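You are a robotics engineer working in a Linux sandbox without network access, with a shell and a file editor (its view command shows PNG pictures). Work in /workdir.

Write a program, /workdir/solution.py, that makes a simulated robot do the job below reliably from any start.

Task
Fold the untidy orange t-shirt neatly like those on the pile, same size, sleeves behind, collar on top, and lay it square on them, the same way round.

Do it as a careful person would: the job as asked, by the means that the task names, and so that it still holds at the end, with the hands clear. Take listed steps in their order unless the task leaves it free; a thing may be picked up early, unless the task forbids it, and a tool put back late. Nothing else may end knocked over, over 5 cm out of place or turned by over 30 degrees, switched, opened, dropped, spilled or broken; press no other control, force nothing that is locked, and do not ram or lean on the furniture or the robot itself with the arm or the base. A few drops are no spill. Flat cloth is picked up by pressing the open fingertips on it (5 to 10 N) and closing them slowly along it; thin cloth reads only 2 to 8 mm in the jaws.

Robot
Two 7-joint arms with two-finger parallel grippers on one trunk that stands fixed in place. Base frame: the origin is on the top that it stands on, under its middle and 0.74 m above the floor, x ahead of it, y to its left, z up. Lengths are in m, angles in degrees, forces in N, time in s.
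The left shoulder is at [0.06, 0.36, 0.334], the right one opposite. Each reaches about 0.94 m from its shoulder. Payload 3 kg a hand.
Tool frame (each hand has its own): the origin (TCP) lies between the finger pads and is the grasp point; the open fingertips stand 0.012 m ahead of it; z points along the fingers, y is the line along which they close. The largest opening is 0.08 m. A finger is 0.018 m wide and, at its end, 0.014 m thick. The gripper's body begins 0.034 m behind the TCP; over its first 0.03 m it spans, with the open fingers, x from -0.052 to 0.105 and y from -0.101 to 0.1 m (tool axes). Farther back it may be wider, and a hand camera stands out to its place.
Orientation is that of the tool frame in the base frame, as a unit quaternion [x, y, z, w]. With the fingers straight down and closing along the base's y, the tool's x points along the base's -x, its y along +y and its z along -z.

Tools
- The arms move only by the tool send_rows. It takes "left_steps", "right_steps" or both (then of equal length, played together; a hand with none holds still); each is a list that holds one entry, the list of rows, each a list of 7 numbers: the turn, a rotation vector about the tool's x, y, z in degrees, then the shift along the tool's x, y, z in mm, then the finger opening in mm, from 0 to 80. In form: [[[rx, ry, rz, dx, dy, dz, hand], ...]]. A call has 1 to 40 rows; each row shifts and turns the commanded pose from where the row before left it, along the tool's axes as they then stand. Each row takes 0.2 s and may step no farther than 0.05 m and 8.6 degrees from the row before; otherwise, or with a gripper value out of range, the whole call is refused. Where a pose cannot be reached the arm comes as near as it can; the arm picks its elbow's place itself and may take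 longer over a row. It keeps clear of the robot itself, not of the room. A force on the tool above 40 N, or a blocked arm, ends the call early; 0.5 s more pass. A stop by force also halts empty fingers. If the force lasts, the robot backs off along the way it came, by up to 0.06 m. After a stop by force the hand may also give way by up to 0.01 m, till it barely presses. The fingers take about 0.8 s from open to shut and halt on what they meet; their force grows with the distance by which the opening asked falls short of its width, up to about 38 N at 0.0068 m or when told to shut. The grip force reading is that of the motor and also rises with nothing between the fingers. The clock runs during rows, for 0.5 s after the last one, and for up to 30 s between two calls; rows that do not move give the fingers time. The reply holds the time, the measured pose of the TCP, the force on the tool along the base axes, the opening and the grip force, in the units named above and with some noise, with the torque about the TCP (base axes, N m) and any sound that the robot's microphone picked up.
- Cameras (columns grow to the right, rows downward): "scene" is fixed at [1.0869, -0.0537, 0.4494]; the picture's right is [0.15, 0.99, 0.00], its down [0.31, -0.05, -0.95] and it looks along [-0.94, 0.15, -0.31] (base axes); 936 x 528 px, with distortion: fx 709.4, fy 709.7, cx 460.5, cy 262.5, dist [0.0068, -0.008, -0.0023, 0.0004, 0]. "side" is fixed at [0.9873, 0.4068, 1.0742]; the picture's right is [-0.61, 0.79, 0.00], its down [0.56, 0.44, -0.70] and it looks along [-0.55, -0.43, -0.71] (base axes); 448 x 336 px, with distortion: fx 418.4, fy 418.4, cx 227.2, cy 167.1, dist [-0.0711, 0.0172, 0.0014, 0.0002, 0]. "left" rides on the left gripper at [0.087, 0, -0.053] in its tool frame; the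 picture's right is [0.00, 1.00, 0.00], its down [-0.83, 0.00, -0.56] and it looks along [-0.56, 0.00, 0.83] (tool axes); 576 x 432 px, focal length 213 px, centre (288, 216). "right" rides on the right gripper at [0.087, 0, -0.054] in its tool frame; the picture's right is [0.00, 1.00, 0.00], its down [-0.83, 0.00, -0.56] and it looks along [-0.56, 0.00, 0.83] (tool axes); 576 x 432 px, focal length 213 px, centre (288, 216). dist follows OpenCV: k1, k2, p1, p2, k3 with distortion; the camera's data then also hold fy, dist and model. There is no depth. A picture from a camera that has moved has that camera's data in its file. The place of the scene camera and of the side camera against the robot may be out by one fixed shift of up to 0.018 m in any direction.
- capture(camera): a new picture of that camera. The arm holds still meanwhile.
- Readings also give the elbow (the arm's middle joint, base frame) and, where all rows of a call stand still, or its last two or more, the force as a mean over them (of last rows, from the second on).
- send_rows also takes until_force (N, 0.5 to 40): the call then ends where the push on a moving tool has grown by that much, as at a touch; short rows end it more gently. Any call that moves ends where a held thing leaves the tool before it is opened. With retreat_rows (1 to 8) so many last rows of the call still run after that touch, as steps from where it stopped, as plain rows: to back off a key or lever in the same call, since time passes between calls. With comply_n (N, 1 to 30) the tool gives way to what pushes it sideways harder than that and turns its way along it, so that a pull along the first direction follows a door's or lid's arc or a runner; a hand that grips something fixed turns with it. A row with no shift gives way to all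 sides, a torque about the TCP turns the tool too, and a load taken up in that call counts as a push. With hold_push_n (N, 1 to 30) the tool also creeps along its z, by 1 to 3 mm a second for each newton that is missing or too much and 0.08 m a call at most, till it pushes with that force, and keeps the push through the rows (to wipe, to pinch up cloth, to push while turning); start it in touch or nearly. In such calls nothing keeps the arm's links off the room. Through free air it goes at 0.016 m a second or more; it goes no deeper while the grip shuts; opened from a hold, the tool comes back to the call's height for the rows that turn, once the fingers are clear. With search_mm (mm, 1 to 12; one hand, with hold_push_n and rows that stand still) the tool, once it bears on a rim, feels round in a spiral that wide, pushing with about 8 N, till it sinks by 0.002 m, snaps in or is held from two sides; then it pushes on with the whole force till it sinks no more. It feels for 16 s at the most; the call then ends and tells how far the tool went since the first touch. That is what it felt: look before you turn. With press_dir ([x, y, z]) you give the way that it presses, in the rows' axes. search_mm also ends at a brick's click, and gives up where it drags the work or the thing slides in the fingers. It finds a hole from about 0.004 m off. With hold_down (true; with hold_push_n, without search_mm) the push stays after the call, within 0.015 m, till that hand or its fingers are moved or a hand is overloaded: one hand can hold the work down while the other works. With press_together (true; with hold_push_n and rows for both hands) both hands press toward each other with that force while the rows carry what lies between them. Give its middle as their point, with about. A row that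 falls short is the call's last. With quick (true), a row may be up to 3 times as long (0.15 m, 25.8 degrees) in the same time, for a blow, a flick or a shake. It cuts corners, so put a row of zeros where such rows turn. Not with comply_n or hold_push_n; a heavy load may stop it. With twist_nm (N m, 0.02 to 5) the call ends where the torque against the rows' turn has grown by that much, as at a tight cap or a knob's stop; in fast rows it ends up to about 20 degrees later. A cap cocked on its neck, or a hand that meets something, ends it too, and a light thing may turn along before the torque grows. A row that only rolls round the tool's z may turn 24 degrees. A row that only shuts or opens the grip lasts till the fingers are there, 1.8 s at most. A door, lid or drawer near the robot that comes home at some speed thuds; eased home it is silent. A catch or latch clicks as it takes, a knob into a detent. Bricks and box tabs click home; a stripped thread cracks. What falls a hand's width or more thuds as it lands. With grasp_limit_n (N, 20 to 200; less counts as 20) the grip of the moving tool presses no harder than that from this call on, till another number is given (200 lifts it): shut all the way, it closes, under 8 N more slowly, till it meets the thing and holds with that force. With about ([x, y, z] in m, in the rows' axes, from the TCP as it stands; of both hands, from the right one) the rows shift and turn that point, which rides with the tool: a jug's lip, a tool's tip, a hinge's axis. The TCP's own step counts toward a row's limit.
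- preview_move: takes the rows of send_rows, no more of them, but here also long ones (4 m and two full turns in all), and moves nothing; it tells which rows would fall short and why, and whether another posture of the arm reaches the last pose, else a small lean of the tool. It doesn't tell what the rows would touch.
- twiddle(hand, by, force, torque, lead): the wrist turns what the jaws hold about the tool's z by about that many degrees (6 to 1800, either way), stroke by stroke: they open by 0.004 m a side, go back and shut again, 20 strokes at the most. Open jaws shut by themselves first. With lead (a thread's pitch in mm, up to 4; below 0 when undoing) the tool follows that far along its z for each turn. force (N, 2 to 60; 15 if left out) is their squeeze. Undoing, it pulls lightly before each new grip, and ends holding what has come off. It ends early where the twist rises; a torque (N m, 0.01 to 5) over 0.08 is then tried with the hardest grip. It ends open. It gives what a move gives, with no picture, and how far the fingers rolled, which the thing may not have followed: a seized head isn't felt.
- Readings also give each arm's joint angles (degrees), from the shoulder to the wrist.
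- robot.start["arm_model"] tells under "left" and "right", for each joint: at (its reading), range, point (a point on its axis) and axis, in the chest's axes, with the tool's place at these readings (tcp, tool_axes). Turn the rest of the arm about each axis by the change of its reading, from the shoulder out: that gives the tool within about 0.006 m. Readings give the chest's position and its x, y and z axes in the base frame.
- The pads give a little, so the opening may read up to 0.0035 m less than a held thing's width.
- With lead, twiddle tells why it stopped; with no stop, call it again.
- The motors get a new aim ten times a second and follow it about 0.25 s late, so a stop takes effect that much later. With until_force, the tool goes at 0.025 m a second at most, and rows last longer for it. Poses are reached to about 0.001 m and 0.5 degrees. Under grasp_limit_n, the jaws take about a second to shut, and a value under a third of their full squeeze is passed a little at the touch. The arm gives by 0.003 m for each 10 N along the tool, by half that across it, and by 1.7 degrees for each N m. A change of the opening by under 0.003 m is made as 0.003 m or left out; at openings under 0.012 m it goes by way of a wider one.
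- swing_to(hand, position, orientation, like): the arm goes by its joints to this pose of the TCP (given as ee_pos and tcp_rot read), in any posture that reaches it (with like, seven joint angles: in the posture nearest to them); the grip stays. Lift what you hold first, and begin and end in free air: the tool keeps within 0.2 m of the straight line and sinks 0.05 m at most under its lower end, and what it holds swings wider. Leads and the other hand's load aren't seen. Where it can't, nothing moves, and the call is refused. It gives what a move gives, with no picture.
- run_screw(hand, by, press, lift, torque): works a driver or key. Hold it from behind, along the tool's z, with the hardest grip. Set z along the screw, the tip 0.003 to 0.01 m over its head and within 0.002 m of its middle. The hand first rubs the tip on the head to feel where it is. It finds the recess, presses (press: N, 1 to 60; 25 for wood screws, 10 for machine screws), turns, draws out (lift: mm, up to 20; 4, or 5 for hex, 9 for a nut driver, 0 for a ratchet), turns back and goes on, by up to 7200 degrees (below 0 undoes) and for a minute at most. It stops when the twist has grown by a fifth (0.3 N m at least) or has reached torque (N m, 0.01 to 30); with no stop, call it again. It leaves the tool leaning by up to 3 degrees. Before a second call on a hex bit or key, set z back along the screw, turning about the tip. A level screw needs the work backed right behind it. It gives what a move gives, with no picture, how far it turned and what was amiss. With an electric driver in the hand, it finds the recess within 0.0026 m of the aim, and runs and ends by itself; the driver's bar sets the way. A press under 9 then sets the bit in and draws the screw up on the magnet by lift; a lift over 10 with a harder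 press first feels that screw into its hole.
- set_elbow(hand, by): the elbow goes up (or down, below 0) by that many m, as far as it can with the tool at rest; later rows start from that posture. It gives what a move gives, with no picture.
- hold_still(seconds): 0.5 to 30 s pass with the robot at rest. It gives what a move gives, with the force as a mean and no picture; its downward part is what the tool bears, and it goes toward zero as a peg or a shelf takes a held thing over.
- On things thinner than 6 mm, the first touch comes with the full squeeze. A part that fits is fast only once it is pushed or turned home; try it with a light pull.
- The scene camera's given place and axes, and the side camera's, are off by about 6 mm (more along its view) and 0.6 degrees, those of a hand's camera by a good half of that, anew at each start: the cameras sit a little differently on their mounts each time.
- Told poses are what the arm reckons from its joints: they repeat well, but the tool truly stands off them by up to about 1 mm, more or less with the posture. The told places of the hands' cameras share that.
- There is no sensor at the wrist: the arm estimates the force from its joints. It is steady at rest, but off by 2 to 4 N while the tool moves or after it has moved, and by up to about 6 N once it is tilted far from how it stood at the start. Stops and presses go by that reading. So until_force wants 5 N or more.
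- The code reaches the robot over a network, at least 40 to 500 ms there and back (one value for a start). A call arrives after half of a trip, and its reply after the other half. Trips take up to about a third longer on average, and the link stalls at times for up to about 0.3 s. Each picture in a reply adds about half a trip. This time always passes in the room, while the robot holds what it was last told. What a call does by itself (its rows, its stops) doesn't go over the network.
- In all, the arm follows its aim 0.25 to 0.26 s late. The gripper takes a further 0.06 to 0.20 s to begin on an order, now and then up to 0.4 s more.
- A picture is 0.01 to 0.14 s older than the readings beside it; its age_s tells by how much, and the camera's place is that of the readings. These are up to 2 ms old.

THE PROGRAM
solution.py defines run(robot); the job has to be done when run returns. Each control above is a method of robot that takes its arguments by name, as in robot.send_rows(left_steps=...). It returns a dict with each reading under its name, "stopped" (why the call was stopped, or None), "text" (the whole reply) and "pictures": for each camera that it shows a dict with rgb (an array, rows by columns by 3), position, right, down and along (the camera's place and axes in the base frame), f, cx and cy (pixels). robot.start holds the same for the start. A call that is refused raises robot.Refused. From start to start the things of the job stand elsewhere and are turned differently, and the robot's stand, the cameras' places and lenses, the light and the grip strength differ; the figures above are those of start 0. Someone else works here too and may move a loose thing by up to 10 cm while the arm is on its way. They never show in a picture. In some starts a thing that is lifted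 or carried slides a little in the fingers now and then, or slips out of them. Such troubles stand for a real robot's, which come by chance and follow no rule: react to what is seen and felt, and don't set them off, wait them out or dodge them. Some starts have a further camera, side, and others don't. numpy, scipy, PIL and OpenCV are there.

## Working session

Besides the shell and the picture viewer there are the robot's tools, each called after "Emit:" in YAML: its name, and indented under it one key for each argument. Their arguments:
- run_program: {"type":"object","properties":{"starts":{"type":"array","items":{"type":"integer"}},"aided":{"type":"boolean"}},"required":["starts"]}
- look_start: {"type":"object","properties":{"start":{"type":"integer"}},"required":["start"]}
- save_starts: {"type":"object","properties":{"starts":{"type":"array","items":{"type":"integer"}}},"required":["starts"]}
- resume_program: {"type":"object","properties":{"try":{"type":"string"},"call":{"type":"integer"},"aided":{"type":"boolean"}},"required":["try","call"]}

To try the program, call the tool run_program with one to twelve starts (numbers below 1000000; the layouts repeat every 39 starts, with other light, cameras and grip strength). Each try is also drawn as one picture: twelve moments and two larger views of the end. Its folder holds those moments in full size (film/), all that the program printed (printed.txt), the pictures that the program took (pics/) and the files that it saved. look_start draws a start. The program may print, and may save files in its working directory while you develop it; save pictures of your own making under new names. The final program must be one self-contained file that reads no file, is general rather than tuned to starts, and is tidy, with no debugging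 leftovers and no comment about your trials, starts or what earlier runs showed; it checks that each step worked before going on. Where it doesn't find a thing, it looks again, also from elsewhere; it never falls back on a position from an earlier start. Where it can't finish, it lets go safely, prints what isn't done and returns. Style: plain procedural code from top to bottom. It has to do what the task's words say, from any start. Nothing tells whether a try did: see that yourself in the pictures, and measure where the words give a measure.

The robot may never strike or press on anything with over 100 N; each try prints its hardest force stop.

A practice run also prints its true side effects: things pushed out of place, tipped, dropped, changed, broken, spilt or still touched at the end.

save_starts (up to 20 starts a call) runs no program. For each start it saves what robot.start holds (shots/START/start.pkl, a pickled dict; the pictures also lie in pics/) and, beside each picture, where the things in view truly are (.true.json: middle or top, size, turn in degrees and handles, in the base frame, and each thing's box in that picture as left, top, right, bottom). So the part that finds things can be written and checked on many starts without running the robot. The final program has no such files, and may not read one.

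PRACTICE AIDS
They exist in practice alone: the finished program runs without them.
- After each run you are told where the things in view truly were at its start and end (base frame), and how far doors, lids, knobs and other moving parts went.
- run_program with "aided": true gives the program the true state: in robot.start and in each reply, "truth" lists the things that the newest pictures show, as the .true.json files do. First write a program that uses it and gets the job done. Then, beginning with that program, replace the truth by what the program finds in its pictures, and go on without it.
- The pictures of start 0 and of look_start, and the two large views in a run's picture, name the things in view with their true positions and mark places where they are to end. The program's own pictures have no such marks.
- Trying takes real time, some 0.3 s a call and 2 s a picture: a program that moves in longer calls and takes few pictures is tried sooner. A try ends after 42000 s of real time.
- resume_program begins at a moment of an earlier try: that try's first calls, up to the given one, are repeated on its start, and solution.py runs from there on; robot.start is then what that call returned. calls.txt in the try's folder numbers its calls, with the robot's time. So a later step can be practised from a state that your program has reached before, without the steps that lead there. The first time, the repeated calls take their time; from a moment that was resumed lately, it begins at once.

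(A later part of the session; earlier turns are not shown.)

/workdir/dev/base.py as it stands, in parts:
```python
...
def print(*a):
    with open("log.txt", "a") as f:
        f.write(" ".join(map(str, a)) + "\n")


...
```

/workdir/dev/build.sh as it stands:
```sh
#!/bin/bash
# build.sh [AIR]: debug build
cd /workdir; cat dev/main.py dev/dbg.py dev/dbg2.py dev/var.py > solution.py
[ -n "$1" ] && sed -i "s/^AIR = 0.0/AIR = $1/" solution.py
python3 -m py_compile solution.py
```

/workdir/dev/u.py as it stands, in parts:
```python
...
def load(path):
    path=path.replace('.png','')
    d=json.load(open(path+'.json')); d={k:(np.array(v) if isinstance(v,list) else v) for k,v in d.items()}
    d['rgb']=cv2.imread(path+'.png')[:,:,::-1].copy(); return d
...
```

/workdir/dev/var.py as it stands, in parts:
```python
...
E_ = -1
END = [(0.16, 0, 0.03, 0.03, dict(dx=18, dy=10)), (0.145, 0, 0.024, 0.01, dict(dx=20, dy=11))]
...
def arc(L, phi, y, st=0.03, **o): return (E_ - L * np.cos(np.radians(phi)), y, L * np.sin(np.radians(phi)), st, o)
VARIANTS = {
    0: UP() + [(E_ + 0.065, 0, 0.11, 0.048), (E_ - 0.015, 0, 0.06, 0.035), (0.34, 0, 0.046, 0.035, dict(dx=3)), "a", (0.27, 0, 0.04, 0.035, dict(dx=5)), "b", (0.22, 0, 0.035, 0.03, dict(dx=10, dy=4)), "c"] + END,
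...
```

Emit:
run_program:
  starts: [0,1,3,4,6,8,10,15,19,27,29,30]
  aided: true

```text
start 0: the program ran to its end; ended at 49 s after 33 calls; force stops 0; side effects: none; picture: runs/024_start0/film.png
truly, at the start (base frame, m): orange t-shirt middle [0.304, -0.005, 0.006], its own corners (two of the hem, then the upper outer ends) [[0.279, -0.062, 0.013], [0.243, 0.258, 0.013], [0.282, -0.024, 0.017], [0.384, -0.023, 0.021]], the middle of its top edge [0.242, -0.182, 0.002], 60% lying open; folded orange t-shirt middle [0.323, 0.432, 0.052], turned 90.0 degrees; folded orange t-shirt middle [0.31, 0.433, 0.031], turned 91.0 degrees; folded orange t-shirt middle [0.319, 0.43, 0.01], turned 89.0 degrees
truly, at the end (base frame, m): orange t-shirt middle [0.352, 0.004, 0.004], its own corners (two of the hem, then the upper outer ends) [[0.132, -0.159, 0.005], [0.127, 0.155, 0.009], [0.485, 0.143, 0.003], [0.482, -0.162, 0.025]], the middle of its top edge [0.547, 0.021, -0.005], 91% lying open

start 1: the program ran to its end; ended at 53 s after 34 calls; force stops 0; side effects: none; picture: runs/024_start1/film.png
truly, at the start (base frame, m): orange t-shirt middle [0.314, -0.012, 0.006], its own corners (two of the hem, then the upper outer ends) [[0.293, -0.071, 0.013], [0.231, 0.245, 0.013], [0.293, -0.032, 0.017], [0.395, -0.023, 0.021]], the middle of its top edge [0.266, -0.193, 0.002], 60% lying open; folded orange t-shirt middle [0.323, 0.432, 0.052], turned 90.0 degrees; folded orange t-shirt middle [0.31, 0.433, 0.031], turned 91.0 degrees; folded orange t-shirt middle [0.319, 0.43, 0.01], turned 89.0 degrees
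truly, at the end (base frame, m): orange t-shirt middle [0.336, 0.016, 0.004], its own corners (two of the hem, then the upper outer ends) [[0.134, -0.165, 0.002], [0.104, 0.145, 0.004], [0.443, 0.224, 0.004], [0.486, -0.205, 0.007]], the middle of its top edge [0.533, 0.052, 0.002], 95% lying open

start 3: the program ran to its end; ended at 49 s after 30 calls; force stops 0; side effects: none; picture: runs/024_start3/film.png
truly, at the start (base frame, m): orange t-shirt middle [0.251, -0.003, 0.006], its own corners (two of the hem, then the upper outer ends) [[0.229, -0.061, 0.013], [0.176, 0.256, 0.013], [0.23, -0.023, 0.017], [0.333, -0.016, 0.021]], the middle of its top edge [0.199, -0.183, 0.002], 60% lying open; folded orange t-shirt middle [0.323, 0.432, 0.052], turned 90.0 degrees; folded orange t-shirt middle [0.31, 0.433, 0.031], turned 91.0 degrees; folded orange t-shirt middle [0.319, 0.43, 0.01], turned 89.0 degrees
truly, at the end (base frame, m): orange t-shirt middle [0.343, 0.018, 0.004], its own corners (two of the hem, then the upper outer ends) [[0.137, -0.16, 0.002], [0.116, 0.158, 0.007], [0.469, 0.133, 0.001], [0.485, -0.204, 0.009]], the middle of its top edge [0.539, 0.051, 0.0], 93% lying open

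start 4: the program ran to its end; ended at 51 s after 33 calls; force stops 0; side effects: none; picture: runs/024_start4/film.png
truly, at the start (base frame, m): orange t-shirt middle [0.321, -0.04, 0.006], its own corners (two of the hem, then the upper outer ends) [[0.3, -0.099, 0.013], [0.237, 0.217, 0.013], [0.3, -0.061, 0.017], [0.402, -0.051, 0.021]], the middle of its top edge [0.274, -0.222, 0.002], 60% lying open; folded orange t-shirt middle [0.323, 0.432, 0.052], turned 90.0 degrees; folded orange t-shirt middle [0.31, 0.433, 0.031], turned 91.0 degrees; folded orange t-shirt middle [0.319, 0.43, 0.01], turned 89.0 degrees
truly, at the end (base frame, m): orange t-shirt middle [0.35, 0.011, 0.003], its own corners (two of the hem, then the upper outer ends) [[0.135, -0.162, 0.007], [0.116, 0.156, 0.01], [0.455, 0.146, 0.001], [0.5, -0.145, 0.013]], the middle of its top edge [0.547, 0.026, -0.008], 94% lying open

start 6: the program ran to its end; ended at 44 s after 27 calls; force stops 0; side effects: none; picture: runs/024_start6/film.png
truly, at the start (base frame, m): orange t-shirt middle [0.241, -0.038, 0.006], its own corners (two of the hem, then the upper outer ends) [[0.219, -0.096, 0.013], [0.166, 0.221, 0.013], [0.22, -0.058, 0.017], [0.323, -0.051, 0.021]], the middle of its top edge [0.189, -0.218, 0.002], 60% lying open; folded orange t-shirt middle [0.323, 0.432, 0.052], turned 90.0 degrees; folded orange t-shirt middle [0.31, 0.433, 0.031], turned 91.0 degrees; folded orange t-shirt middle [0.319, 0.43, 0.01], turned 89.0 degrees
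truly, at the end (base frame, m): orange t-shirt middle [0.345, 0.021, 0.003], its own corners (two of the hem, then the upper outer ends) [[0.136, -0.158, 0.002], [0.115, 0.153, 0.015], [0.439, 0.259, 0.005], [0.483, -0.146, 0.025]], the middle of its top edge [0.542, 0.042, -0.001], 96% lying open

start 8: the program ran to its end; ended at 47 s after 27 calls; force stops 0; side effects: none; picture: runs/024_start8/film.png
truly, at the start (base frame, m): orange t-shirt middle [0.221, -0.012, 0.006], its own corners (two of the hem, then the upper outer ends) [[0.191, -0.066, 0.013], [0.183, 0.255, 0.013], [0.197, -0.028, 0.017], [0.299, -0.036, 0.021]], the middle of its top edge [0.144, -0.183, 0.002], 60% lying open; folded orange t-shirt middle [0.323, 0.432, 0.052], turned 90.0 degrees; folded orange t-shirt middle [0.31, 0.433, 0.031], turned 91.0 degrees; folded orange t-shirt middle [0.319, 0.43, 0.01], turned 89.0 degrees
truly, at the end (base frame, m): orange t-shirt middle [0.349, -0.001, 0.004], its own corners (two of the hem, then the upper outer ends) [[0.127, -0.158, 0.01], [0.123, 0.156, 0.008], [0.479, 0.176, 0.007], [0.475, -0.174, 0.023]], the middle of its top edge [0.546, 0.009, -0.002], 90% lying open

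start 10: the program ran to its end; ended at 50 s after 27 calls; force stops 0; side effects: none; picture: runs/024_start10/film.png
truly, at the start (base frame, m): orange t-shirt middle [0.331, -0.025, 0.006], its own corners (two of the hem, then the upper outer ends) [[0.305, -0.082, 0.013], [0.272, 0.238, 0.013], [0.309, -0.043, 0.017], [0.411, -0.043, 0.021]], the middle of its top edge [0.268, -0.201, 0.002], 60% lying open; folded orange t-shirt middle [0.323, 0.432, 0.052], turned 90.0 degrees; folded orange t-shirt middle [0.31, 0.433, 0.031], turned 91.0 degrees; folded orange t-shirt middle [0.319, 0.43, 0.01], turned 89.0 degrees
truly, at the end (base frame, m): orange t-shirt middle [0.351, 0.006, 0.003], its own corners (two of the hem, then the upper outer ends) [[0.136, -0.163, 0.008], [0.118, 0.152, 0.01], [0.46, 0.23, 0.012], [0.479, -0.167, 0.027]], the middle of its top edge [0.548, 0.017, -0.005], 96% lying open

start 15: the program ran to its end; ended at 49 s after 30 calls; force stops 0; side effects: none; picture: runs/024_start15/film.png
truly, at the start (base frame, m): orange t-shirt middle [0.281, -0.043, 0.006], its own corners (two of the hem, then the upper outer ends) [[0.267, -0.103, 0.013], [0.174, 0.205, 0.013], [0.263, -0.065, 0.017], [0.363, -0.046, 0.021]], the middle of its top edge [0.252, -0.228, 0.002], 60% lying open; folded orange t-shirt middle [0.323, 0.432, 0.052], turned 90.0 degrees; folded orange t-shirt middle [0.31, 0.433, 0.031], turned 91.0 degrees; folded orange t-shirt middle [0.319, 0.43, 0.01], turned 89.0 degrees
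truly, at the end (base frame, m): orange t-shirt middle [0.351, 0.004, 0.004], its own corners (two of the hem, then the upper outer ends) [[0.133, -0.16, 0.009], [0.121, 0.154, 0.01], [0.485, 0.145, 0.002], [0.478, -0.164, 0.026]], the middle of its top edge [0.547, 0.021, -0.004], 91% lying open

start 19: the program ran to its end; ended at 60 s after 30 calls; force stops 0; side effects: none; picture: runs/024_start19/film.png
truly, at the start (base frame, m): orange t-shirt middle [0.266, 0.005, 0.006], its own corners (two of the hem, then the upper outer ends) [[0.224, -0.041, 0.013], [0.291, 0.274, 0.013], [0.239, -0.006, 0.017], [0.337, -0.037, 0.021]], the middle of its top edge [0.152, -0.144, 0.002], 60% lying open; folded orange t-shirt middle [0.323, 0.432, 0.052], turned 90.0 degrees; folded orange t-shirt middle [0.31, 0.433, 0.031], turned 91.0 degrees; folded orange t-shirt middle [0.319, 0.43, 0.01], turned 89.0 degrees
truly, at the end (base frame, m): orange t-shirt middle [0.346, 0.014, 0.003], its own corners (two of the hem, then the upper outer ends) [[0.135, -0.158, 0.007], [0.112, 0.15, 0.014], [0.46, 0.22, 0.005], [0.483, -0.152, 0.023]], the middle of its top edge [0.542, 0.037, -0.001], 93% lying open

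start 27: the program ran to its end; ended at 56 s after 27 calls; force stops 0; side effects: none; picture: runs/024_start27/film.png
truly, at the start (base frame, m): orange t-shirt middle [0.266, 0.005, 0.006], its own corners (two of the hem, then the upper outer ends) [[0.252, -0.055, 0.013], [0.157, 0.252, 0.013], [0.248, -0.017, 0.017], [0.349, 0.003, 0.021]], the middle of its top edge [0.238, -0.18, 0.002], 60% lying open; folded orange t-shirt middle [0.323, 0.432, 0.052], turned 90.0 degrees; folded orange t-shirt middle [0.31, 0.433, 0.031], turned 91.0 degrees; folded orange t-shirt middle [0.319, 0.43, 0.01], turned 89.0 degrees
truly, at the end (base frame, m): orange t-shirt middle [0.353, 0.01, 0.004], its own corners (two of the hem, then the upper outer ends) [[0.133, -0.158, 0.002], [0.123, 0.156, 0.006], [0.469, 0.209, 0.01], [0.479, -0.14, 0.028]], the middle of its top edge [0.549, 0.02, -0.007], 93% lying open

start 29: the program ran to its end; ended at 54 s after 30 calls; force stops 0; side effects: none; picture: runs/024_start29/film.png
truly, at the start (base frame, m): orange t-shirt middle [0.234, -0.02, 0.006], its own corners (two of the hem, then the upper outer ends) [[0.213, -0.078, 0.013], [0.158, 0.239, 0.013], [0.213, -0.04, 0.017], [0.316, -0.033, 0.021]], the middle of its top edge [0.183, -0.2, 0.002], 60% lying open; folded orange t-shirt middle [0.323, 0.432, 0.052], turned 90.0 degrees; folded orange t-shirt middle [0.31, 0.433, 0.031], turned 91.0 degrees; folded orange t-shirt middle [0.319, 0.43, 0.01], turned 89.0 degrees
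truly, at the end (base frame, m): orange t-shirt middle [0.353, 0.007, 0.003], its own corners (two of the hem, then the upper outer ends) [[0.132, -0.156, 0.002], [0.123, 0.155, 0.007], [0.471, 0.161, 0.016], [0.485, -0.163, 0.023]], the middle of its top edge [0.549, 0.02, -0.007], 93% lying open

start 30: the program ran to its end; ended at 45 s after 30 calls; force stops 0; side effects: none; picture: runs/024_start30/film.png
truly, at the start (base frame, m): orange t-shirt middle [0.326, 0.023, 0.006], its own corners (two of the hem, then the upper outer ends) [[0.301, -0.034, 0.013], [0.265, 0.286, 0.013], [0.304, 0.004, 0.017], [0.406, 0.005, 0.021]], the middle of its top edge [0.264, -0.154, 0.002], 60% lying open; folded orange t-shirt middle [0.323, 0.432, 0.052], turned 90.0 degrees; folded orange t-shirt middle [0.31, 0.433, 0.031], turned 91.0 degrees; folded orange t-shirt middle [0.319, 0.43, 0.01], turned 89.0 degrees
truly, at the end (base frame, m): orange t-shirt middle [0.343, 0.008, 0.004], its own corners (two of the hem, then the upper outer ends) [[0.135, -0.159, 0.012], [0.11, 0.155, 0.011], [0.46, 0.136, 0.001], [0.483, -0.213, 0.007]], the middle of its top edge [0.54, 0.043, -0.001], 89% lying open
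```

```bash
cd /workdir; python3 dev/s.py 024 - '_flat_' 6 300 0.05 0.62 -0.33 0.33 0.003; cp v/a.png v/b.png; python3 dev/s.py 024 0,1,4,8,10,15,19,29 '(hangL|afterL)_scene' 6 300 0.58 0.05 0.25 0.4; cp v/a.png v/c.png; python3 dev/s.py 024 - '(hangL|afterL)_left' 5 360
for d in $(ls -d runs/024_* | sort -V); do echo "== $d"; grep -E "^# (up|hang|a|b|c|after|laid)|truth" $d/log.txt | sed "s/.*own_corners': //; s/'lies_open.*'neck'://; s/ t=.*//" | tr '\n' ' ' | sed 's/# /\n/g' | grep -E "^(hang|after|a|b|c)" | cut -c1-150; done
```

```text
12
11
15
== runs/024_start0
hangL [[0.584, -0.152, 0.493], [0.584, 0.154, 0.495], [0.578, 0.1, 0.151], [0.643, -0.158, 0.128]],  [0.615, 0.027, 0.074]} [[0.583, -0.152, 0.493], [
a [[0.338, -0.151, 0.04], [0.339, 0.158, 0.042], [0.518, 0.13, -0.147], [0.579, -0.155, -0.162]],  [0.554, 0.024, -0.213]} 
b [[0.269, -0.15, 0.035], [0.269, 0.158, 0.036], [0.532, 0.152, -0.076], [0.573, -0.165, -0.081]],  [0.552, 0.027, -0.14]} 
c [[0.218, -0.15, 0.03], [0.218, 0.158, 0.032], [0.543, 0.144, -0.024], [0.567, -0.161, -0.011]],  [0.553, 0.025, -0.087]} 
== runs/024_start1
hangL [[0.581, 0.049, 0.493], [0.58, 0.353, 0.5], [0.518, 0.318, 0.156], [0.614, 0.049, 0.126]],  [0.58, 0.232, 0.077]} [[0.581, 0.049, 0.493], [0.58,
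a [[0.47, 0.049, 0.206], [0.469, 0.354, 0.212], [0.516, 0.33, -0.126], [0.577, 0.045, -0.149]],  [0.559, 0.232, -0.199]} 
bL [[0.354, -0.051, 0.239], [0.354, 0.254, 0.244], [0.535, 0.274, -0.042], [0.544, -0.115, -0.05]],  [0.549, 0.133, -0.111]} [[0.354, -0.051, 0.239], 
c [[0.239, -0.151, 0.194], [0.239, 0.154, 0.199], [0.443, 0.224, 0.004], [0.49, -0.204, 0.007]],  [0.533, 0.052, 0.002]} 
== runs/024_start3
hangL [[0.583, -0.047, 0.493], [0.581, 0.258, 0.493], [0.582, 0.212, 0.153], [0.645, -0.033, 0.129]],  [0.619, 0.146, 0.08]} [[0.583, -0.047, 0.493], 
bL [[0.356, -0.099, 0.24], [0.354, 0.209, 0.238], [0.537, 0.174, -0.044], [0.545, -0.153, -0.053]],  [0.535, 0.095, -0.109]} [[0.356, -0.099, 0.24], [
== runs/024_start4
hangL [[0.583, 0.049, 0.492], [0.583, 0.36, 0.498], [0.568, 0.323, 0.15], [0.629, 0.049, 0.125]],  [0.623, 0.229, 0.076]} [[0.583, 0.049, 0.492], [0.5
aL [[0.358, 0.05, 0.264], [0.358, 0.359, 0.27], [0.536, 0.323, -0.014], [0.56, 0.058, -0.04]],  [0.539, 0.232, -0.09]} [[0.358, 0.049, 0.264], [0.358,
bL [[0.358, -0.17, 0.264], [0.357, 0.14, 0.272], [0.498, 0.147, 0.001], [0.56, -0.144, -0.04]],  [0.543, 0.033, -0.073]} [[0.358, -0.17, 0.264], [0.35
== runs/024_start6
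hangL [[0.584, -0.046, 0.493], [0.58, 0.258, 0.498], [0.561, 0.294, 0.16], [0.64, -0.03, 0.127]],  [0.619, 0.152, 0.082]} [[0.584, -0.047, 0.493], [0.
== runs/024_start8
hangL [[0.582, -0.126, 0.496], [0.581, 0.132, 0.493], [0.509, 0.104, 0.158], [0.591, -0.136, 0.126]],  [0.576, 0.037, 0.075]} [[0.582, -0.126, 0.496],
== runs/024_start10
hangL [[0.587, -0.152, 0.491], [0.593, 0.158, 0.498], [0.539, 0.14, 0.15], [0.642, -0.161, 0.128]],  [0.593, 0.029, 0.074]} [[0.586, -0.152, 0.491], [
== runs/024_start15
hangL [[0.585, -0.148, 0.492], [0.584, 0.158, 0.496], [0.565, 0.104, 0.152], [0.647, -0.151, 0.129]],  [0.624, 0.036, 0.079]} [[0.585, -0.148, 0.492],
afterL [[0.585, -0.148, 0.492], [0.584, 0.158, 0.497], [0.549, 0.102, 0.153], [0.621, -0.165, 0.126]],  [0.607, 0.036, 0.077]} [[0.585, -0.148, 0.492]
== runs/024_start19
hangL [[0.584, -0.149, 0.494], [0.585, 0.161, 0.498], [0.534, 0.17, 0.153], [0.611, -0.151, 0.126]],  [0.593, 0.036, 0.078]} [[0.584, -0.149, 0.494], 
afterL [[0.584, -0.149, 0.494], [0.585, 0.161, 0.499], [0.547, 0.187, 0.154], [0.589, -0.147, 0.125]],  [0.578, 0.037, 0.079]} [[0.584, -0.149, 0.494]
== runs/024_start27
hangL [[0.584, -0.15, 0.506], [0.583, 0.16, 0.48], [0.563, 0.121, 0.148], [0.633, -0.158, 0.138]],  [0.6, 0.018, 0.079]} [[0.583, -0.15, 0.506], [0.58
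== runs/024_start29
hangL [[0.581, -0.148, 0.496], [0.584, 0.16, 0.491], [0.57, 0.137, 0.156], [0.634, -0.149, 0.129]],  [0.598, 0.043, 0.081]} [[0.581, -0.147, 0.496], [
afterL [[0.581, -0.147, 0.496], [0.583, 0.16, 0.491], [0.577, 0.193, 0.158], [0.624, -0.133, 0.125]],  [0.577, 0.041, 0.077]} [[0.581, -0.147, 0.496],
== runs/024_start30
hangL [[0.582, -0.149, 0.492], [0.582, 0.157, 0.498], [0.55, 0.132, 0.151], [0.634, -0.17, 0.132]],  [0.62, 0.041, 0.081]} [[0.582, -0.149, 0.492], [0
aL [[0.357, -0.148, 0.264], [0.357, 0.159, 0.27], [0.532, 0.128, -0.018], [0.54, -0.212, -0.026]],  [0.547, 0.04, -0.087]} [[0.357, -0.148, 0.264], [0
```

View /workdir/v/b.png

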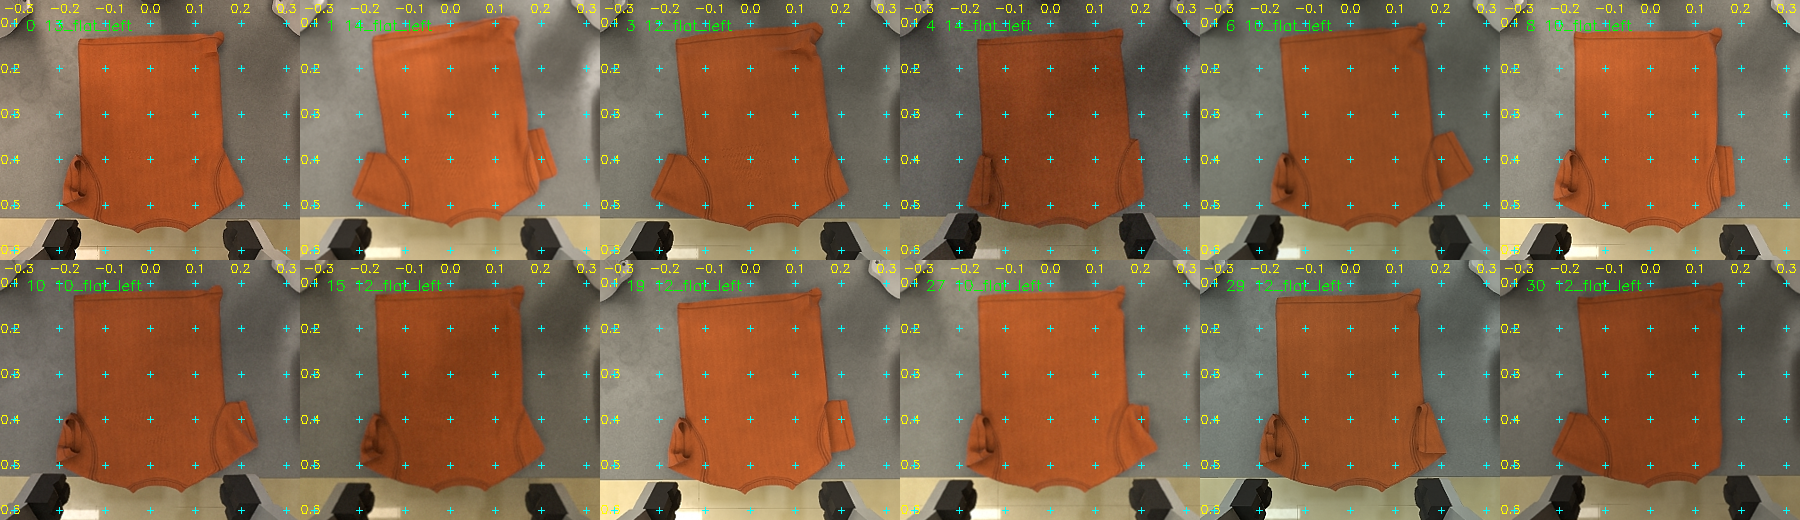

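View /workdir/v/a.png

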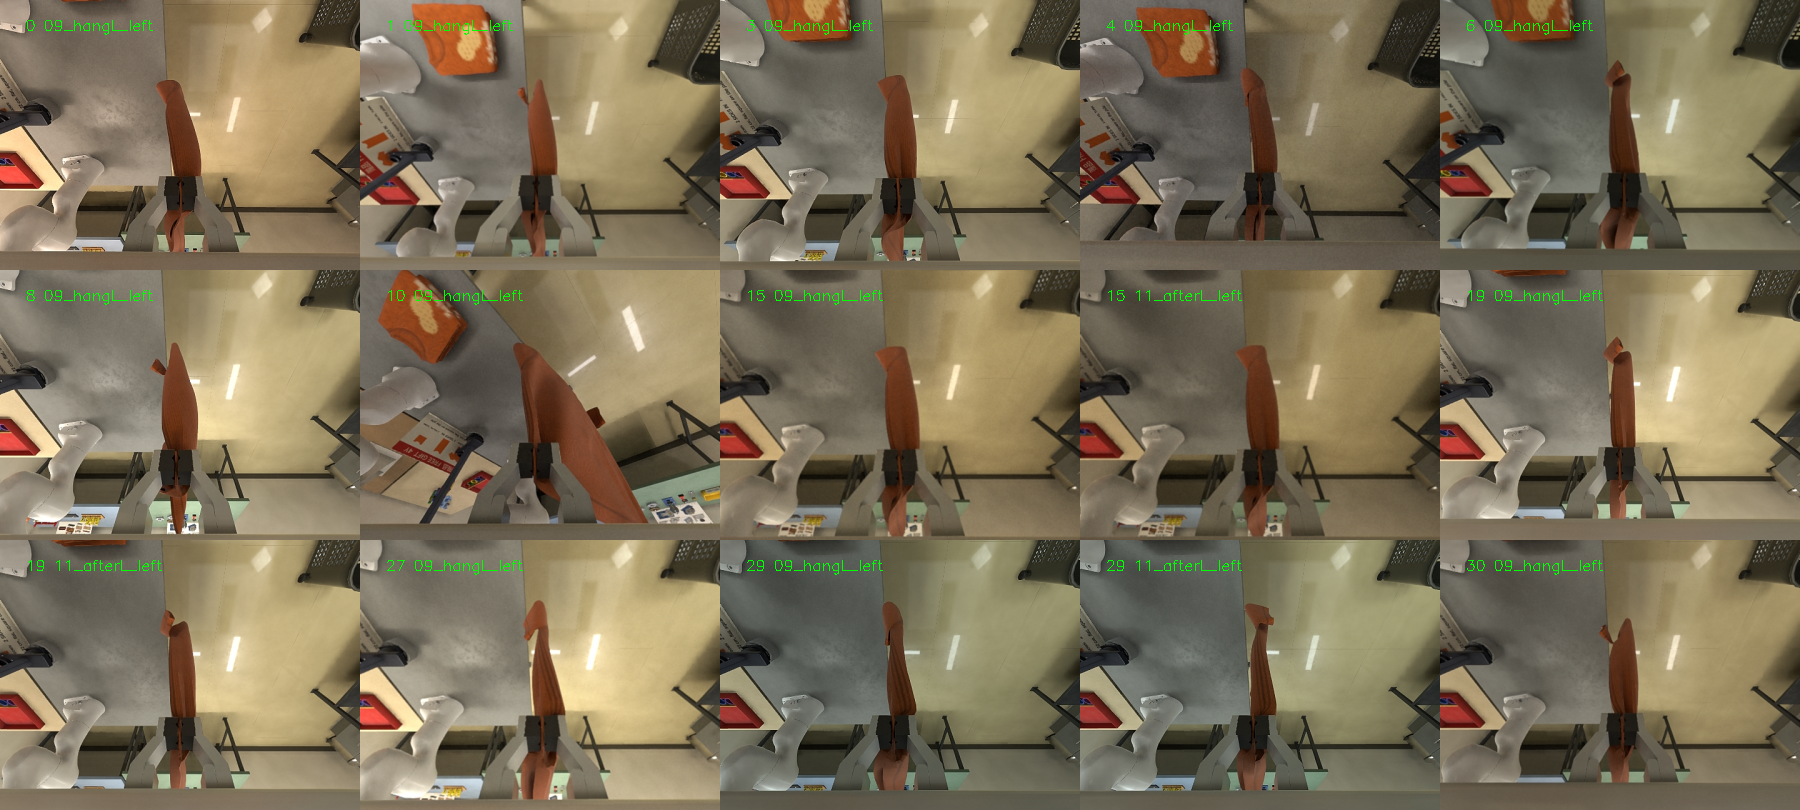

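View /workdir/v/c.png

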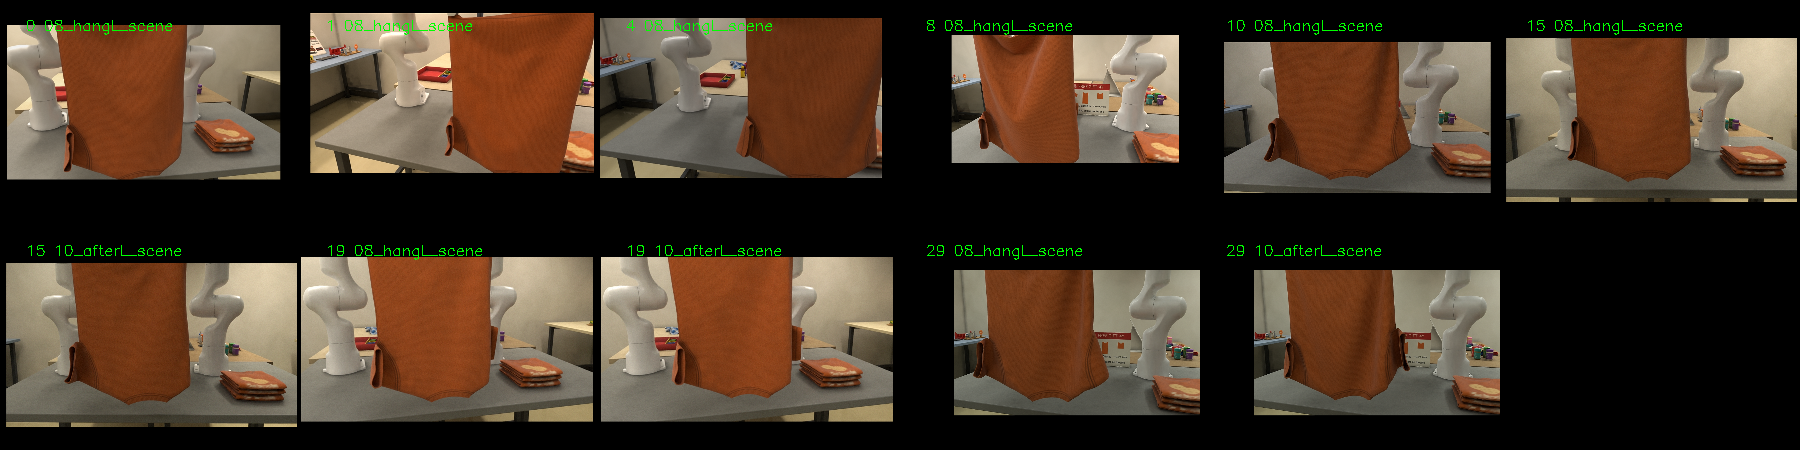

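```bash
cd /workdir; grep -E "^# (hangL|flick|afterL)" runs/024_start{15,19,29}/log.txt
python3 - <<'E'
s=open('dev/var.py').read()
s=s[:s.index('VARIANTS = {')]
s+='''def H(y=0, st=0.03, **o): return (E_ + 0.055, y, 0.50, st, o)
Z = [[0, 0, 0]] * 5
def Y(*d): return [[0, v, 0] for v in d] + Z
def UP(**o): return [(0.37, 0, 0.28, 0.035, o), (0.40, 0, 0.50, 0.03, o), H(**o), Z, "hang"]
def LOW(dz=0, dz2=0, curl=0): return [(E_ + 0.065, 0, 0.11, 0.048, dict(dz=dz, curl=curl)), (E_ - 0.015, 0, 0.06, 0.035, dict(dz=dz2, curl=curl / 2)), (0.27, 0, 0.04, 0.035, dict(dx=5, dz=dz2 / 2))] + END
TILT = UP() + [H(dz=-0.025, st=0.01), Z, "t25", H(dz=-0.05, st=0.01), Z, "t50L", H(dz=-0.08, st=0.01), Z, "t80L", H(dz=-0.015, st=0.01), Z, "t15L"] + LOW(-0.015, -0.01)
FLICK = UP(dz=-0.015) + [Y(0.1, 0, -0.14, 0.04), "f1L", Y(0.1, 0, -0.14, 0.04), "f2L"] + LOW(-0.015, -0.01)
FLICK2 = UP(dz=-0.015) + [Y(0.03, 0.06, 0.1, -0.12, -0.05, -0.02), "f1L", Y(0.03, 0.06, 0.1, -0.12, -0.05, -0.02), "f2L"] + LOW(-0.015, -0.01)
CURL = UP(dz=-0.03) + [H(dz=-0.03, curl=45), Z, "c45L"] + LOW(-0.03, -0.012, 45)
VARIANTS = {0: TILT, 15: TILT, 30: TILT, 3: FLICK, 8: FLICK, 4: FLICK, 1: FLICK2, 10: FLICK2, 27: FLICK2, 6: CURL, 19: CURL, 29: CURL}
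VARIANTS = {k: dict(path=p) for k, p in VARIANTS.items()}
'''
open('dev/var.py','w').write(s)
E
cat > dev/h.py <<'E'
import sys,glob,re,json,numpy as np
for d in sorted(glob.glob(f'/workdir/runs/{sys.argv[1]}_*'),key=lambda s:int(re.search(r'start(\d+)',s).group(1))):
    print('==',d.split('_')[-1],open(d+'/printed.txt').read()[:100].strip())
    for f in sorted(glob.glob(d+'/s*_scene.json'))+sorted(glob.glob(d+'/s*_flat_left.json')):
        t=[t for t in json.load(open(f))['truth'] or [] if t['name']=='orange t-shirt']
        if not t: continue
        t=t[0]; c=np.array(t['own_corners']); m=(c[0]+c[1])/2; n=np.array(t['neck'])
        print('   %-16s'%f.split('/')[-1][4:-5],'neck',np.round(1000*(n-m)).astype(int),'L',np.round(1000*(c[2]-n)).astype(int),'R',np.round(1000*(c[3]-n)).astype(int),t['lies_open'])
E
dev/build.sh
```

```text
runs/024_start15/log.txt:# hangL t=33.4 real=326 
runs/024_start15/log.txt:# flick t=37.5 real=415 
runs/024_start15/log.txt:# afterL t=37.5 real=415 
runs/024_start19/log.txt:# hangL t=40.7 real=403 
runs/024_start19/log.txt:# flick t=45.5 real=513 
runs/024_start19/log.txt:# afterL t=45.5 real=513 
runs/024_start29/log.txt:# hangL t=37.6 real=360 
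runs/024_start29/log.txt:# flick t=40.8 real=438 
runs/024_start29/log.txt:# afterL t=40.8 real=438 
```

Emit:
run_program:
  starts: [0,1,3,4,6,8,10,15,19,27,29,30]
  aided: true

```text
start 0: the program ran to its end; ended at 61 s after 40 calls; force stops 0; side effects: none; picture: runs/025_start0/film.png
truly, at the start (base frame, m): orange t-shirt middle [0.304, -0.005, 0.006], its own corners (two of the hem, then the upper outer ends) [[0.279, -0.062, 0.013], [0.243, 0.258, 0.013], [0.282, -0.024, 0.017], [0.384, -0.023, 0.021]], the middle of its top edge [0.242, -0.182, 0.002], 60% lying open; folded orange t-shirt middle [0.323, 0.432, 0.052], turned 90.0 degrees; folded orange t-shirt middle [0.31, 0.433, 0.031], turned 91.0 degrees; folded orange t-shirt middle [0.319, 0.43, 0.01], turned 89.0 degrees
truly, at the end (base frame, m): orange t-shirt middle [0.351, 0.001, 0.003], its own corners (two of the hem, then the upper outer ends) [[0.128, -0.161, 0.002], [0.119, 0.153, 0.01], [0.473, 0.178, 0.001], [0.477, -0.175, 0.025]], the middle of its top edge [0.548, 0.01, -0.004], 94% lying open

start 1: the program ran to its end; ended at 54 s after 31 calls; force stops 0; side effects: none; picture: runs/025_start1/film.png
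truly, at the start (base frame, m): orange t-shirt middle [0.314, -0.012, 0.006], its own corners (two of the hem, then the upper outer ends) [[0.293, -0.071, 0.013], [0.231, 0.245, 0.013], [0.293, -0.032, 0.017], [0.395, -0.023, 0.021]], the middle of its top edge [0.266, -0.193, 0.002], 60% lying open; folded orange t-shirt middle [0.323, 0.432, 0.052], turned 90.0 degrees; folded orange t-shirt middle [0.31, 0.433, 0.031], turned 91.0 degrees; folded orange t-shirt middle [0.319, 0.43, 0.01], turned 89.0 degrees
truly, at the end (base frame, m): orange t-shirt middle [0.352, 0.006, 0.004], its own corners (two of the hem, then the upper outer ends) [[0.136, -0.163, 0.008], [0.126, 0.152, 0.009], [0.454, 0.181, 0.026], [0.48, -0.161, 0.025]], the middle of its top edge [0.547, 0.022, -0.005], 94% lying open

start 3: the program ran to its end; ended at 52 s after 31 calls; force stops 0; side effects: none; picture: runs/025_start3/film.png
truly, at the start (base frame, m): orange t-shirt middle [0.251, -0.003, 0.006], its own corners (two of the hem, then the upper outer ends) [[0.229, -0.061, 0.013], [0.176, 0.256, 0.013], [0.23, -0.023, 0.017], [0.333, -0.016, 0.021]], the middle of its top edge [0.199, -0.183, 0.002], 60% lying open; folded orange t-shirt middle [0.323, 0.432, 0.052], turned 90.0 degrees; folded orange t-shirt middle [0.31, 0.433, 0.031], turned 91.0 degrees; folded orange t-shirt middle [0.319, 0.43, 0.01], turned 89.0 degrees
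truly, at the end (base frame, m): orange t-shirt middle [0.353, 0.008, 0.003], its own corners (two of the hem, then the upper outer ends) [[0.136, -0.159, 0.002], [0.119, 0.156, 0.007], [0.458, 0.164, 0.025], [0.487, -0.21, 0.013]], the middle of its top edge [0.549, 0.021, -0.008], 95% lying open

start 4: the program ran to its end; ended at 53 s after 31 calls; force stops 0; side effects: none; picture: runs/025_start4/film.png
truly, at the start (base frame, m): orange t-shirt middle [0.321, -0.04, 0.006], its own corners (two of the hem, then the upper outer ends) [[0.3, -0.099, 0.013], [0.237, 0.217, 0.013], [0.3, -0.061, 0.017], [0.402, -0.051, 0.021]], the middle of its top edge [0.274, -0.222, 0.002], 60% lying open; folded orange t-shirt middle [0.323, 0.432, 0.052], turned 90.0 degrees; folded orange t-shirt middle [0.31, 0.433, 0.031], turned 91.0 degrees; folded orange t-shirt middle [0.319, 0.43, 0.01], turned 89.0 degrees
truly, at the end (base frame, m): orange t-shirt middle [0.352, 0.004, 0.003], its own corners (two of the hem, then the upper outer ends) [[0.134, -0.16, 0.005], [0.119, 0.153, 0.011], [0.474, 0.184, 0.001], [0.474, -0.229, 0.012]], the middle of its top edge [0.549, 0.018, -0.006], 96% lying open

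start 6: the program ran to its end; ended at 48 s after 29 calls; force stops 0; side effects: none; picture: runs/025_start6/film.png
truly, at the start (base frame, m): orange t-shirt middle [0.241, -0.038, 0.006], its own corners (two of the hem, then the upper outer ends) [[0.219, -0.096, 0.013], [0.166, 0.221, 0.013], [0.22, -0.058, 0.017], [0.323, -0.051, 0.021]], the middle of its top edge [0.189, -0.218, 0.002], 60% lying open; folded orange t-shirt middle [0.323, 0.432, 0.052], turned 90.0 degrees; folded orange t-shirt middle [0.31, 0.433, 0.031], turned 91.0 degrees; folded orange t-shirt middle [0.319, 0.43, 0.01], turned 89.0 degrees
truly, at the end (base frame, m): orange t-shirt middle [0.346, 0.021, 0.003], its own corners (two of the hem, then the upper outer ends) [[0.134, -0.157, 0.002], [0.114, 0.155, 0.01], [0.427, 0.268, 0.007], [0.484, -0.151, 0.026]], the middle of its top edge [0.543, 0.039, -0.003], 97% lying open

start 8: the program ran to its end; ended at 52 s after 31 calls; force stops 0; side effects: none; picture: runs/025_start8/film.png
truly, at the start (base frame, m): orange t-shirt middle [0.221, -0.012, 0.006], its own corners (two of the hem, then the upper outer ends) [[0.191, -0.066, 0.013], [0.183, 0.255, 0.013], [0.197, -0.028, 0.017], [0.299, -0.036, 0.021]], the middle of its top edge [0.144, -0.183, 0.002], 60% lying open; folded orange t-shirt middle [0.323, 0.432, 0.052], turned 90.0 degrees; folded orange t-shirt middle [0.31, 0.433, 0.031], turned 91.0 degrees; folded orange t-shirt middle [0.319, 0.43, 0.01], turned 89.0 degrees
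truly, at the end (base frame, m): orange t-shirt middle [0.351, 0.004, 0.003], its own corners (two of the hem, then the upper outer ends) [[0.13, -0.159, 0.002], [0.119, 0.153, 0.008], [0.46, 0.158, 0.024], [0.489, -0.18, 0.001]], the middle of its top edge [0.548, 0.014, -0.005], 93% lying open

start 10: the program ran to its end; ended at 59 s after 31 calls; force stops 0; side effects: none; picture: runs/025_start10/film.png
truly, at the start (base frame, m): orange t-shirt middle [0.331, -0.025, 0.006], its own corners (two of the hem, then the upper outer ends) [[0.305, -0.082, 0.013], [0.272, 0.238, 0.013], [0.309, -0.043, 0.017], [0.411, -0.043, 0.021]], the middle of its top edge [0.268, -0.201, 0.002], 60% lying open; folded orange t-shirt middle [0.323, 0.432, 0.052], turned 90.0 degrees; folded orange t-shirt middle [0.31, 0.433, 0.031], turned 91.0 degrees; folded orange t-shirt middle [0.319, 0.43, 0.01], turned 89.0 degrees
truly, at the end (base frame, m): orange t-shirt middle [0.352, 0.008, 0.003], its own corners (two of the hem, then the upper outer ends) [[0.136, -0.162, 0.009], [0.117, 0.154, 0.009], [0.454, 0.243, 0.009], [0.483, -0.167, 0.025]], the middle of its top edge [0.549, 0.02, -0.007], 97% lying open

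start 15: the program ran to its end; ended at 60 s after 40 calls; force stops 0; side effects: none; picture: runs/025_start15/film.png
truly, at the start (base frame, m): orange t-shirt middle [0.281, -0.043, 0.006], its own corners (two of the hem, then the upper outer ends) [[0.267, -0.103, 0.013], [0.174, 0.205, 0.013], [0.263, -0.065, 0.017], [0.363, -0.046, 0.021]], the middle of its top edge [0.252, -0.228, 0.002], 60% lying open; folded orange t-shirt middle [0.323, 0.432, 0.052], turned 90.0 degrees; folded orange t-shirt middle [0.31, 0.433, 0.031], turned 91.0 degrees; folded orange t-shirt middle [0.319, 0.43, 0.01], turned 89.0 degrees
truly, at the end (base frame, m): orange t-shirt middle [0.352, 0.008, 0.003], its own corners (two of the hem, then the upper outer ends) [[0.134, -0.16, 0.002], [0.12, 0.152, 0.009], [0.468, 0.199, 0.002], [0.479, -0.141, 0.028]], the middle of its top edge [0.548, 0.02, -0.006], 93% lying open

start 19: the program ran to its end; ended at 61 s after 29 calls; force stops 0; side effects: none; picture: runs/025_start19/film.png
truly, at the start (base frame, m): orange t-shirt middle [0.266, 0.005, 0.006], its own corners (two of the hem, then the upper outer ends) [[0.224, -0.041, 0.013], [0.291, 0.274, 0.013], [0.239, -0.006, 0.017], [0.337, -0.037, 0.021]], the middle of its top edge [0.152, -0.144, 0.002], 60% lying open; folded orange t-shirt middle [0.323, 0.432, 0.052], turned 90.0 degrees; folded orange t-shirt middle [0.31, 0.433, 0.031], turned 91.0 degrees; folded orange t-shirt middle [0.319, 0.43, 0.01], turned 89.0 degrees
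truly, at the end (base frame, m): orange t-shirt middle [0.346, 0.017, 0.003], its own corners (two of the hem, then the upper outer ends) [[0.134, -0.159, 0.004], [0.11, 0.153, 0.01], [0.453, 0.2, 0.018], [0.485, -0.152, 0.024]], the middle of its top edge [0.543, 0.038, -0.003], 95% lying open

start 27: the program ran to its end; ended at 65 s after 31 calls; force stops 0; side effects: none; picture: runs/025_start27/film.png
truly, at the start (base frame, m): orange t-shirt middle [0.266, 0.005, 0.006], its own corners (two of the hem, then the upper outer ends) [[0.252, -0.055, 0.013], [0.157, 0.252, 0.013], [0.248, -0.017, 0.017], [0.349, 0.003, 0.021]], the middle of its top edge [0.238, -0.18, 0.002], 60% lying open; folded orange t-shirt middle [0.323, 0.432, 0.052], turned 90.0 degrees; folded orange t-shirt middle [0.31, 0.433, 0.031], turned 91.0 degrees; folded orange t-shirt middle [0.319, 0.43, 0.01], turned 89.0 degrees
truly, at the end (base frame, m): orange t-shirt middle [0.352, 0.012, 0.003], its own corners (two of the hem, then the upper outer ends) [[0.132, -0.157, 0.002], [0.117, 0.16, 0.005], [0.457, 0.244, 0.005], [0.479, -0.137, 0.025]], the middle of its top edge [0.549, 0.022, -0.007], 95% lying open

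start 29: the program ran to its end; ended at 60 s after 29 calls; force stops 0; side effects: none; picture: runs/025_start29/film.png
truly, at the start (base frame, m): orange t-shirt middle [0.234, -0.02, 0.006], its own corners (two of the hem, then the upper outer ends) [[0.213, -0.078, 0.013], [0.158, 0.239, 0.013], [0.213, -0.04, 0.017], [0.316, -0.033, 0.021]], the middle of its top edge [0.183, -0.2, 0.002], 60% lying open; folded orange t-shirt middle [0.323, 0.432, 0.052], turned 90.0 degrees; folded orange t-shirt middle [0.31, 0.433, 0.031], turned 91.0 degrees; folded orange t-shirt middle [0.319, 0.43, 0.01], turned 89.0 degrees
truly, at the end (base frame, m): orange t-shirt middle [0.353, 0.008, 0.003], its own corners (two of the hem, then the upper outer ends) [[0.134, -0.159, 0.003], [0.121, 0.154, 0.009], [0.468, 0.185, 0.019], [0.482, -0.164, 0.026]], the middle of its top edge [0.548, 0.02, -0.006], 94% lying open

start 30: the program ran to its end; ended at 56 s after 40 calls; force stops 0; side effects: none; picture: runs/025_start30/film.png
truly, at the start (base frame, m): orange t-shirt middle [0.326, 0.023, 0.006], its own corners (two of the hem, then the upper outer ends) [[0.301, -0.034, 0.013], [0.265, 0.286, 0.013], [0.304, 0.004, 0.017], [0.406, 0.005, 0.021]], the middle of its top edge [0.264, -0.154, 0.002], 60% lying open; folded orange t-shirt middle [0.323, 0.432, 0.052], turned 90.0 degrees; folded orange t-shirt middle [0.31, 0.433, 0.031], turned 91.0 degrees; folded orange t-shirt middle [0.319, 0.43, 0.01], turned 89.0 degrees
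truly, at the end (base frame, m): orange t-shirt middle [0.346, 0.012, 0.004], its own corners (two of the hem, then the upper outer ends) [[0.136, -0.16, 0.011], [0.11, 0.152, 0.01], [0.461, 0.19, 0.001], [0.478, -0.153, 0.027]], the middle of its top edge [0.542, 0.032, -0.002], 93% lying open
```

```bash
cd /workdir; python3 dev/h.py 025; python3 dev/s.py 025 - '_flat_' 6 300 0.05 0.62 -0.33 0.33 0.003
```

```text
== start0 
   hang_scene       neck [  -1   21 -422] L [-38 129  75] R [  32 -179   51] 0.13
   t25_scene        neck [  -3  -47 -422] L [-42 166  52] R [  30 -136   78] 0.12
   t50L_scene       neck [  -5 -111 -407] L [-26 225  14] R [ 39 -40  88] 0.12
   t80L_scene       neck [  -9 -142 -375] L [ -7 204 -31] R [ 36 -14  86] 0.12
   t15L_scene       neck [  -1  -17 -424] L [-38 164  63] R [  34 -149   68] 0.12
   flat_left        neck [425  14 -10] L [-75 168   5] R [ -71 -185   29] 0.94
== start1 
   hang_scene       neck [  14  -12 -420] L [-32 169  63] R [  34 -164   67] 0.12
   f1L_scene        neck [  15  -10 -422] L [-22 188  68] R [  25 -153   66] 0.12
   f2L_scene        neck [  15   -9 -422] L [-14 191  69] R [  25 -156   67] 0.13
   flat_left        neck [416  28 -14] L [-93 159  31] R [ -67 -183   30] 0.94
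== start3 
   hang_scene       neck [  14   -5 -416] L [-57 119  63] R [  28 -165   65] 0.13
   f1L_scene        neck [   2   -9 -420] L [ 32 172  68] R [ -17 -182   67] 0.13
   f2L_scene        neck [  10  -11 -420] L [ 25 175  68] R [ -23 -179   66] 0.13
   flat_left        neck [422  23 -12] L [-91 143  33] R [ -62 -231   21] 0.95
== start4 
   hang_scene       neck [   5  -16 -422] L [-48 160  62] R [  30 -152   67] 0.12
   f1L_scene        neck [   2  -14 -425] L [ 20 194  69] R [ -13 -181   70] 0.12
   f2L_scene        neck [  12  -16 -425] L [-36 175  64] R [  23 -157   68] 0.12
   flat_left        neck [423  22 -14] L [-75 166   7] R [ -75 -247   18] 0.96
== start6 
   hang_scene       neck [  12  -46 -416] L [-17 219  48] R [  21 -110   76] 0.13
   c45L_scene       neck [  -9  -45 -416] L [ 15 219  48] R [ 24 -91  75] 0.1
   flat_left        neck [419  40  -9] L [-116  229   10] R [ -59 -190   29] 0.97
== start8 
   hang_scene       neck [  14   -4 -418] L [-50 155  64] R [  19 -159   64] 0.13
   f1L_scene        neck [  11   -6 -420] L [ 29 189  72] R [ -24 -186   67] 0.13
   f2L_scene        neck [   4   -6 -420] L [ 27 169  68] R [ -31 -178   69] 0.13
   flat_left        neck [424  17 -10] L [-88 144  29] R [ -59 -194    6] 0.93
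== start10 
   hang_scene       neck [  -3  -19 -422] L [-39 161  63] R [  28 -162   69] 0.12
   f1L_scene        neck [   0  -16 -424] L [ 13 180  64] R [  23 -163   68] 0.12
   f2L_scene        neck [   2  -15 -423] L [-32 159  62] R [  15 -162   68] 0.12
   flat_left        neck [423  24 -16] L [-95 223  16] R [ -66 -187   32] 0.97
== start15 
   hang_scene       neck [  15   28 -418] L [-53  81  76] R [  26 -189   50] 0.12
   t25_scene        neck [   9  -42 -420] L [-60 169  53] R [  25 -131   75] 0.12
   t50L_scene       neck [  10 -108 -407] L [-35 230  16] R [  3 -32  86] 0.11
   t80L_scene       neck [  -3 -142 -376] L [ -9 205 -30] R [10 -3 85] 0.11
   t15L_scene       neck [   7  -11 -422] L [-53 172  65] R [  29 -159   67] 0.12
   flat_left        neck [421  24 -12] L [-80 179   8] R [ -69 -161   34] 0.93
== start19 
   hang_scene       neck [   9  -50 -418] L [  9 205  44] R [   9 -107   76] 0.12
   c45L_scene       neck [  -4  -51 -418] L [  5 207  43] R [ 19 -92  76] 0.11
   flat_left        neck [421  41 -10] L [-90 162  21] R [ -58 -190   27] 0.95
== start27 
   hang_scene       neck [  18   -2 -416] L [-51 157  64] R [  32 -160   64] 0.13
   f1L_scene        neck [  21    0 -417] L [-25 171  65] R [  17 -165   63] 0.13
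   f2L_scene        neck [  23    0 -418] L [-11 171  66] R [  11 -167   62] 0.13
   flat_left        neck [425  20 -10] L [-92 222  12] R [ -70 -159   32] 0.95
== start29 
   hang_scene       neck [   1  -44 -415] L [  7 202  47] R [  30 -120   76] 0.11
   c45L_scene       neck [ -11  -43 -414] L [ 19 201  46] R [ 33 -94  75] 0.1
   flat_left        neck [421  23 -12] L [-80 165  25] R [ -66 -184   32] 0.94
== start30 
   hang_scene       neck [  21   34 -416] L [-46  68  76] R [  31 -198   48] 0.12
   t25_scene        neck [   8  -35 -420] L [-63 159  56] R [  34 -160   76] 0.12
   t50L_scene       neck [   6 -104 -407] L [-36 228  19] R [  7 -25  87] 0.1
   t80L_scene       neck [ -17 -143 -377] L [  5 205 -29] R [25  0 86] 0.11
   t15L_scene       neck [  11   -6 -420] L [-64 155  67] R [  29 -170   64] 0.12
   flat_left        neck [419  36 -12] L [-81 158   3] R [ -64 -185   29] 0.93
12
```

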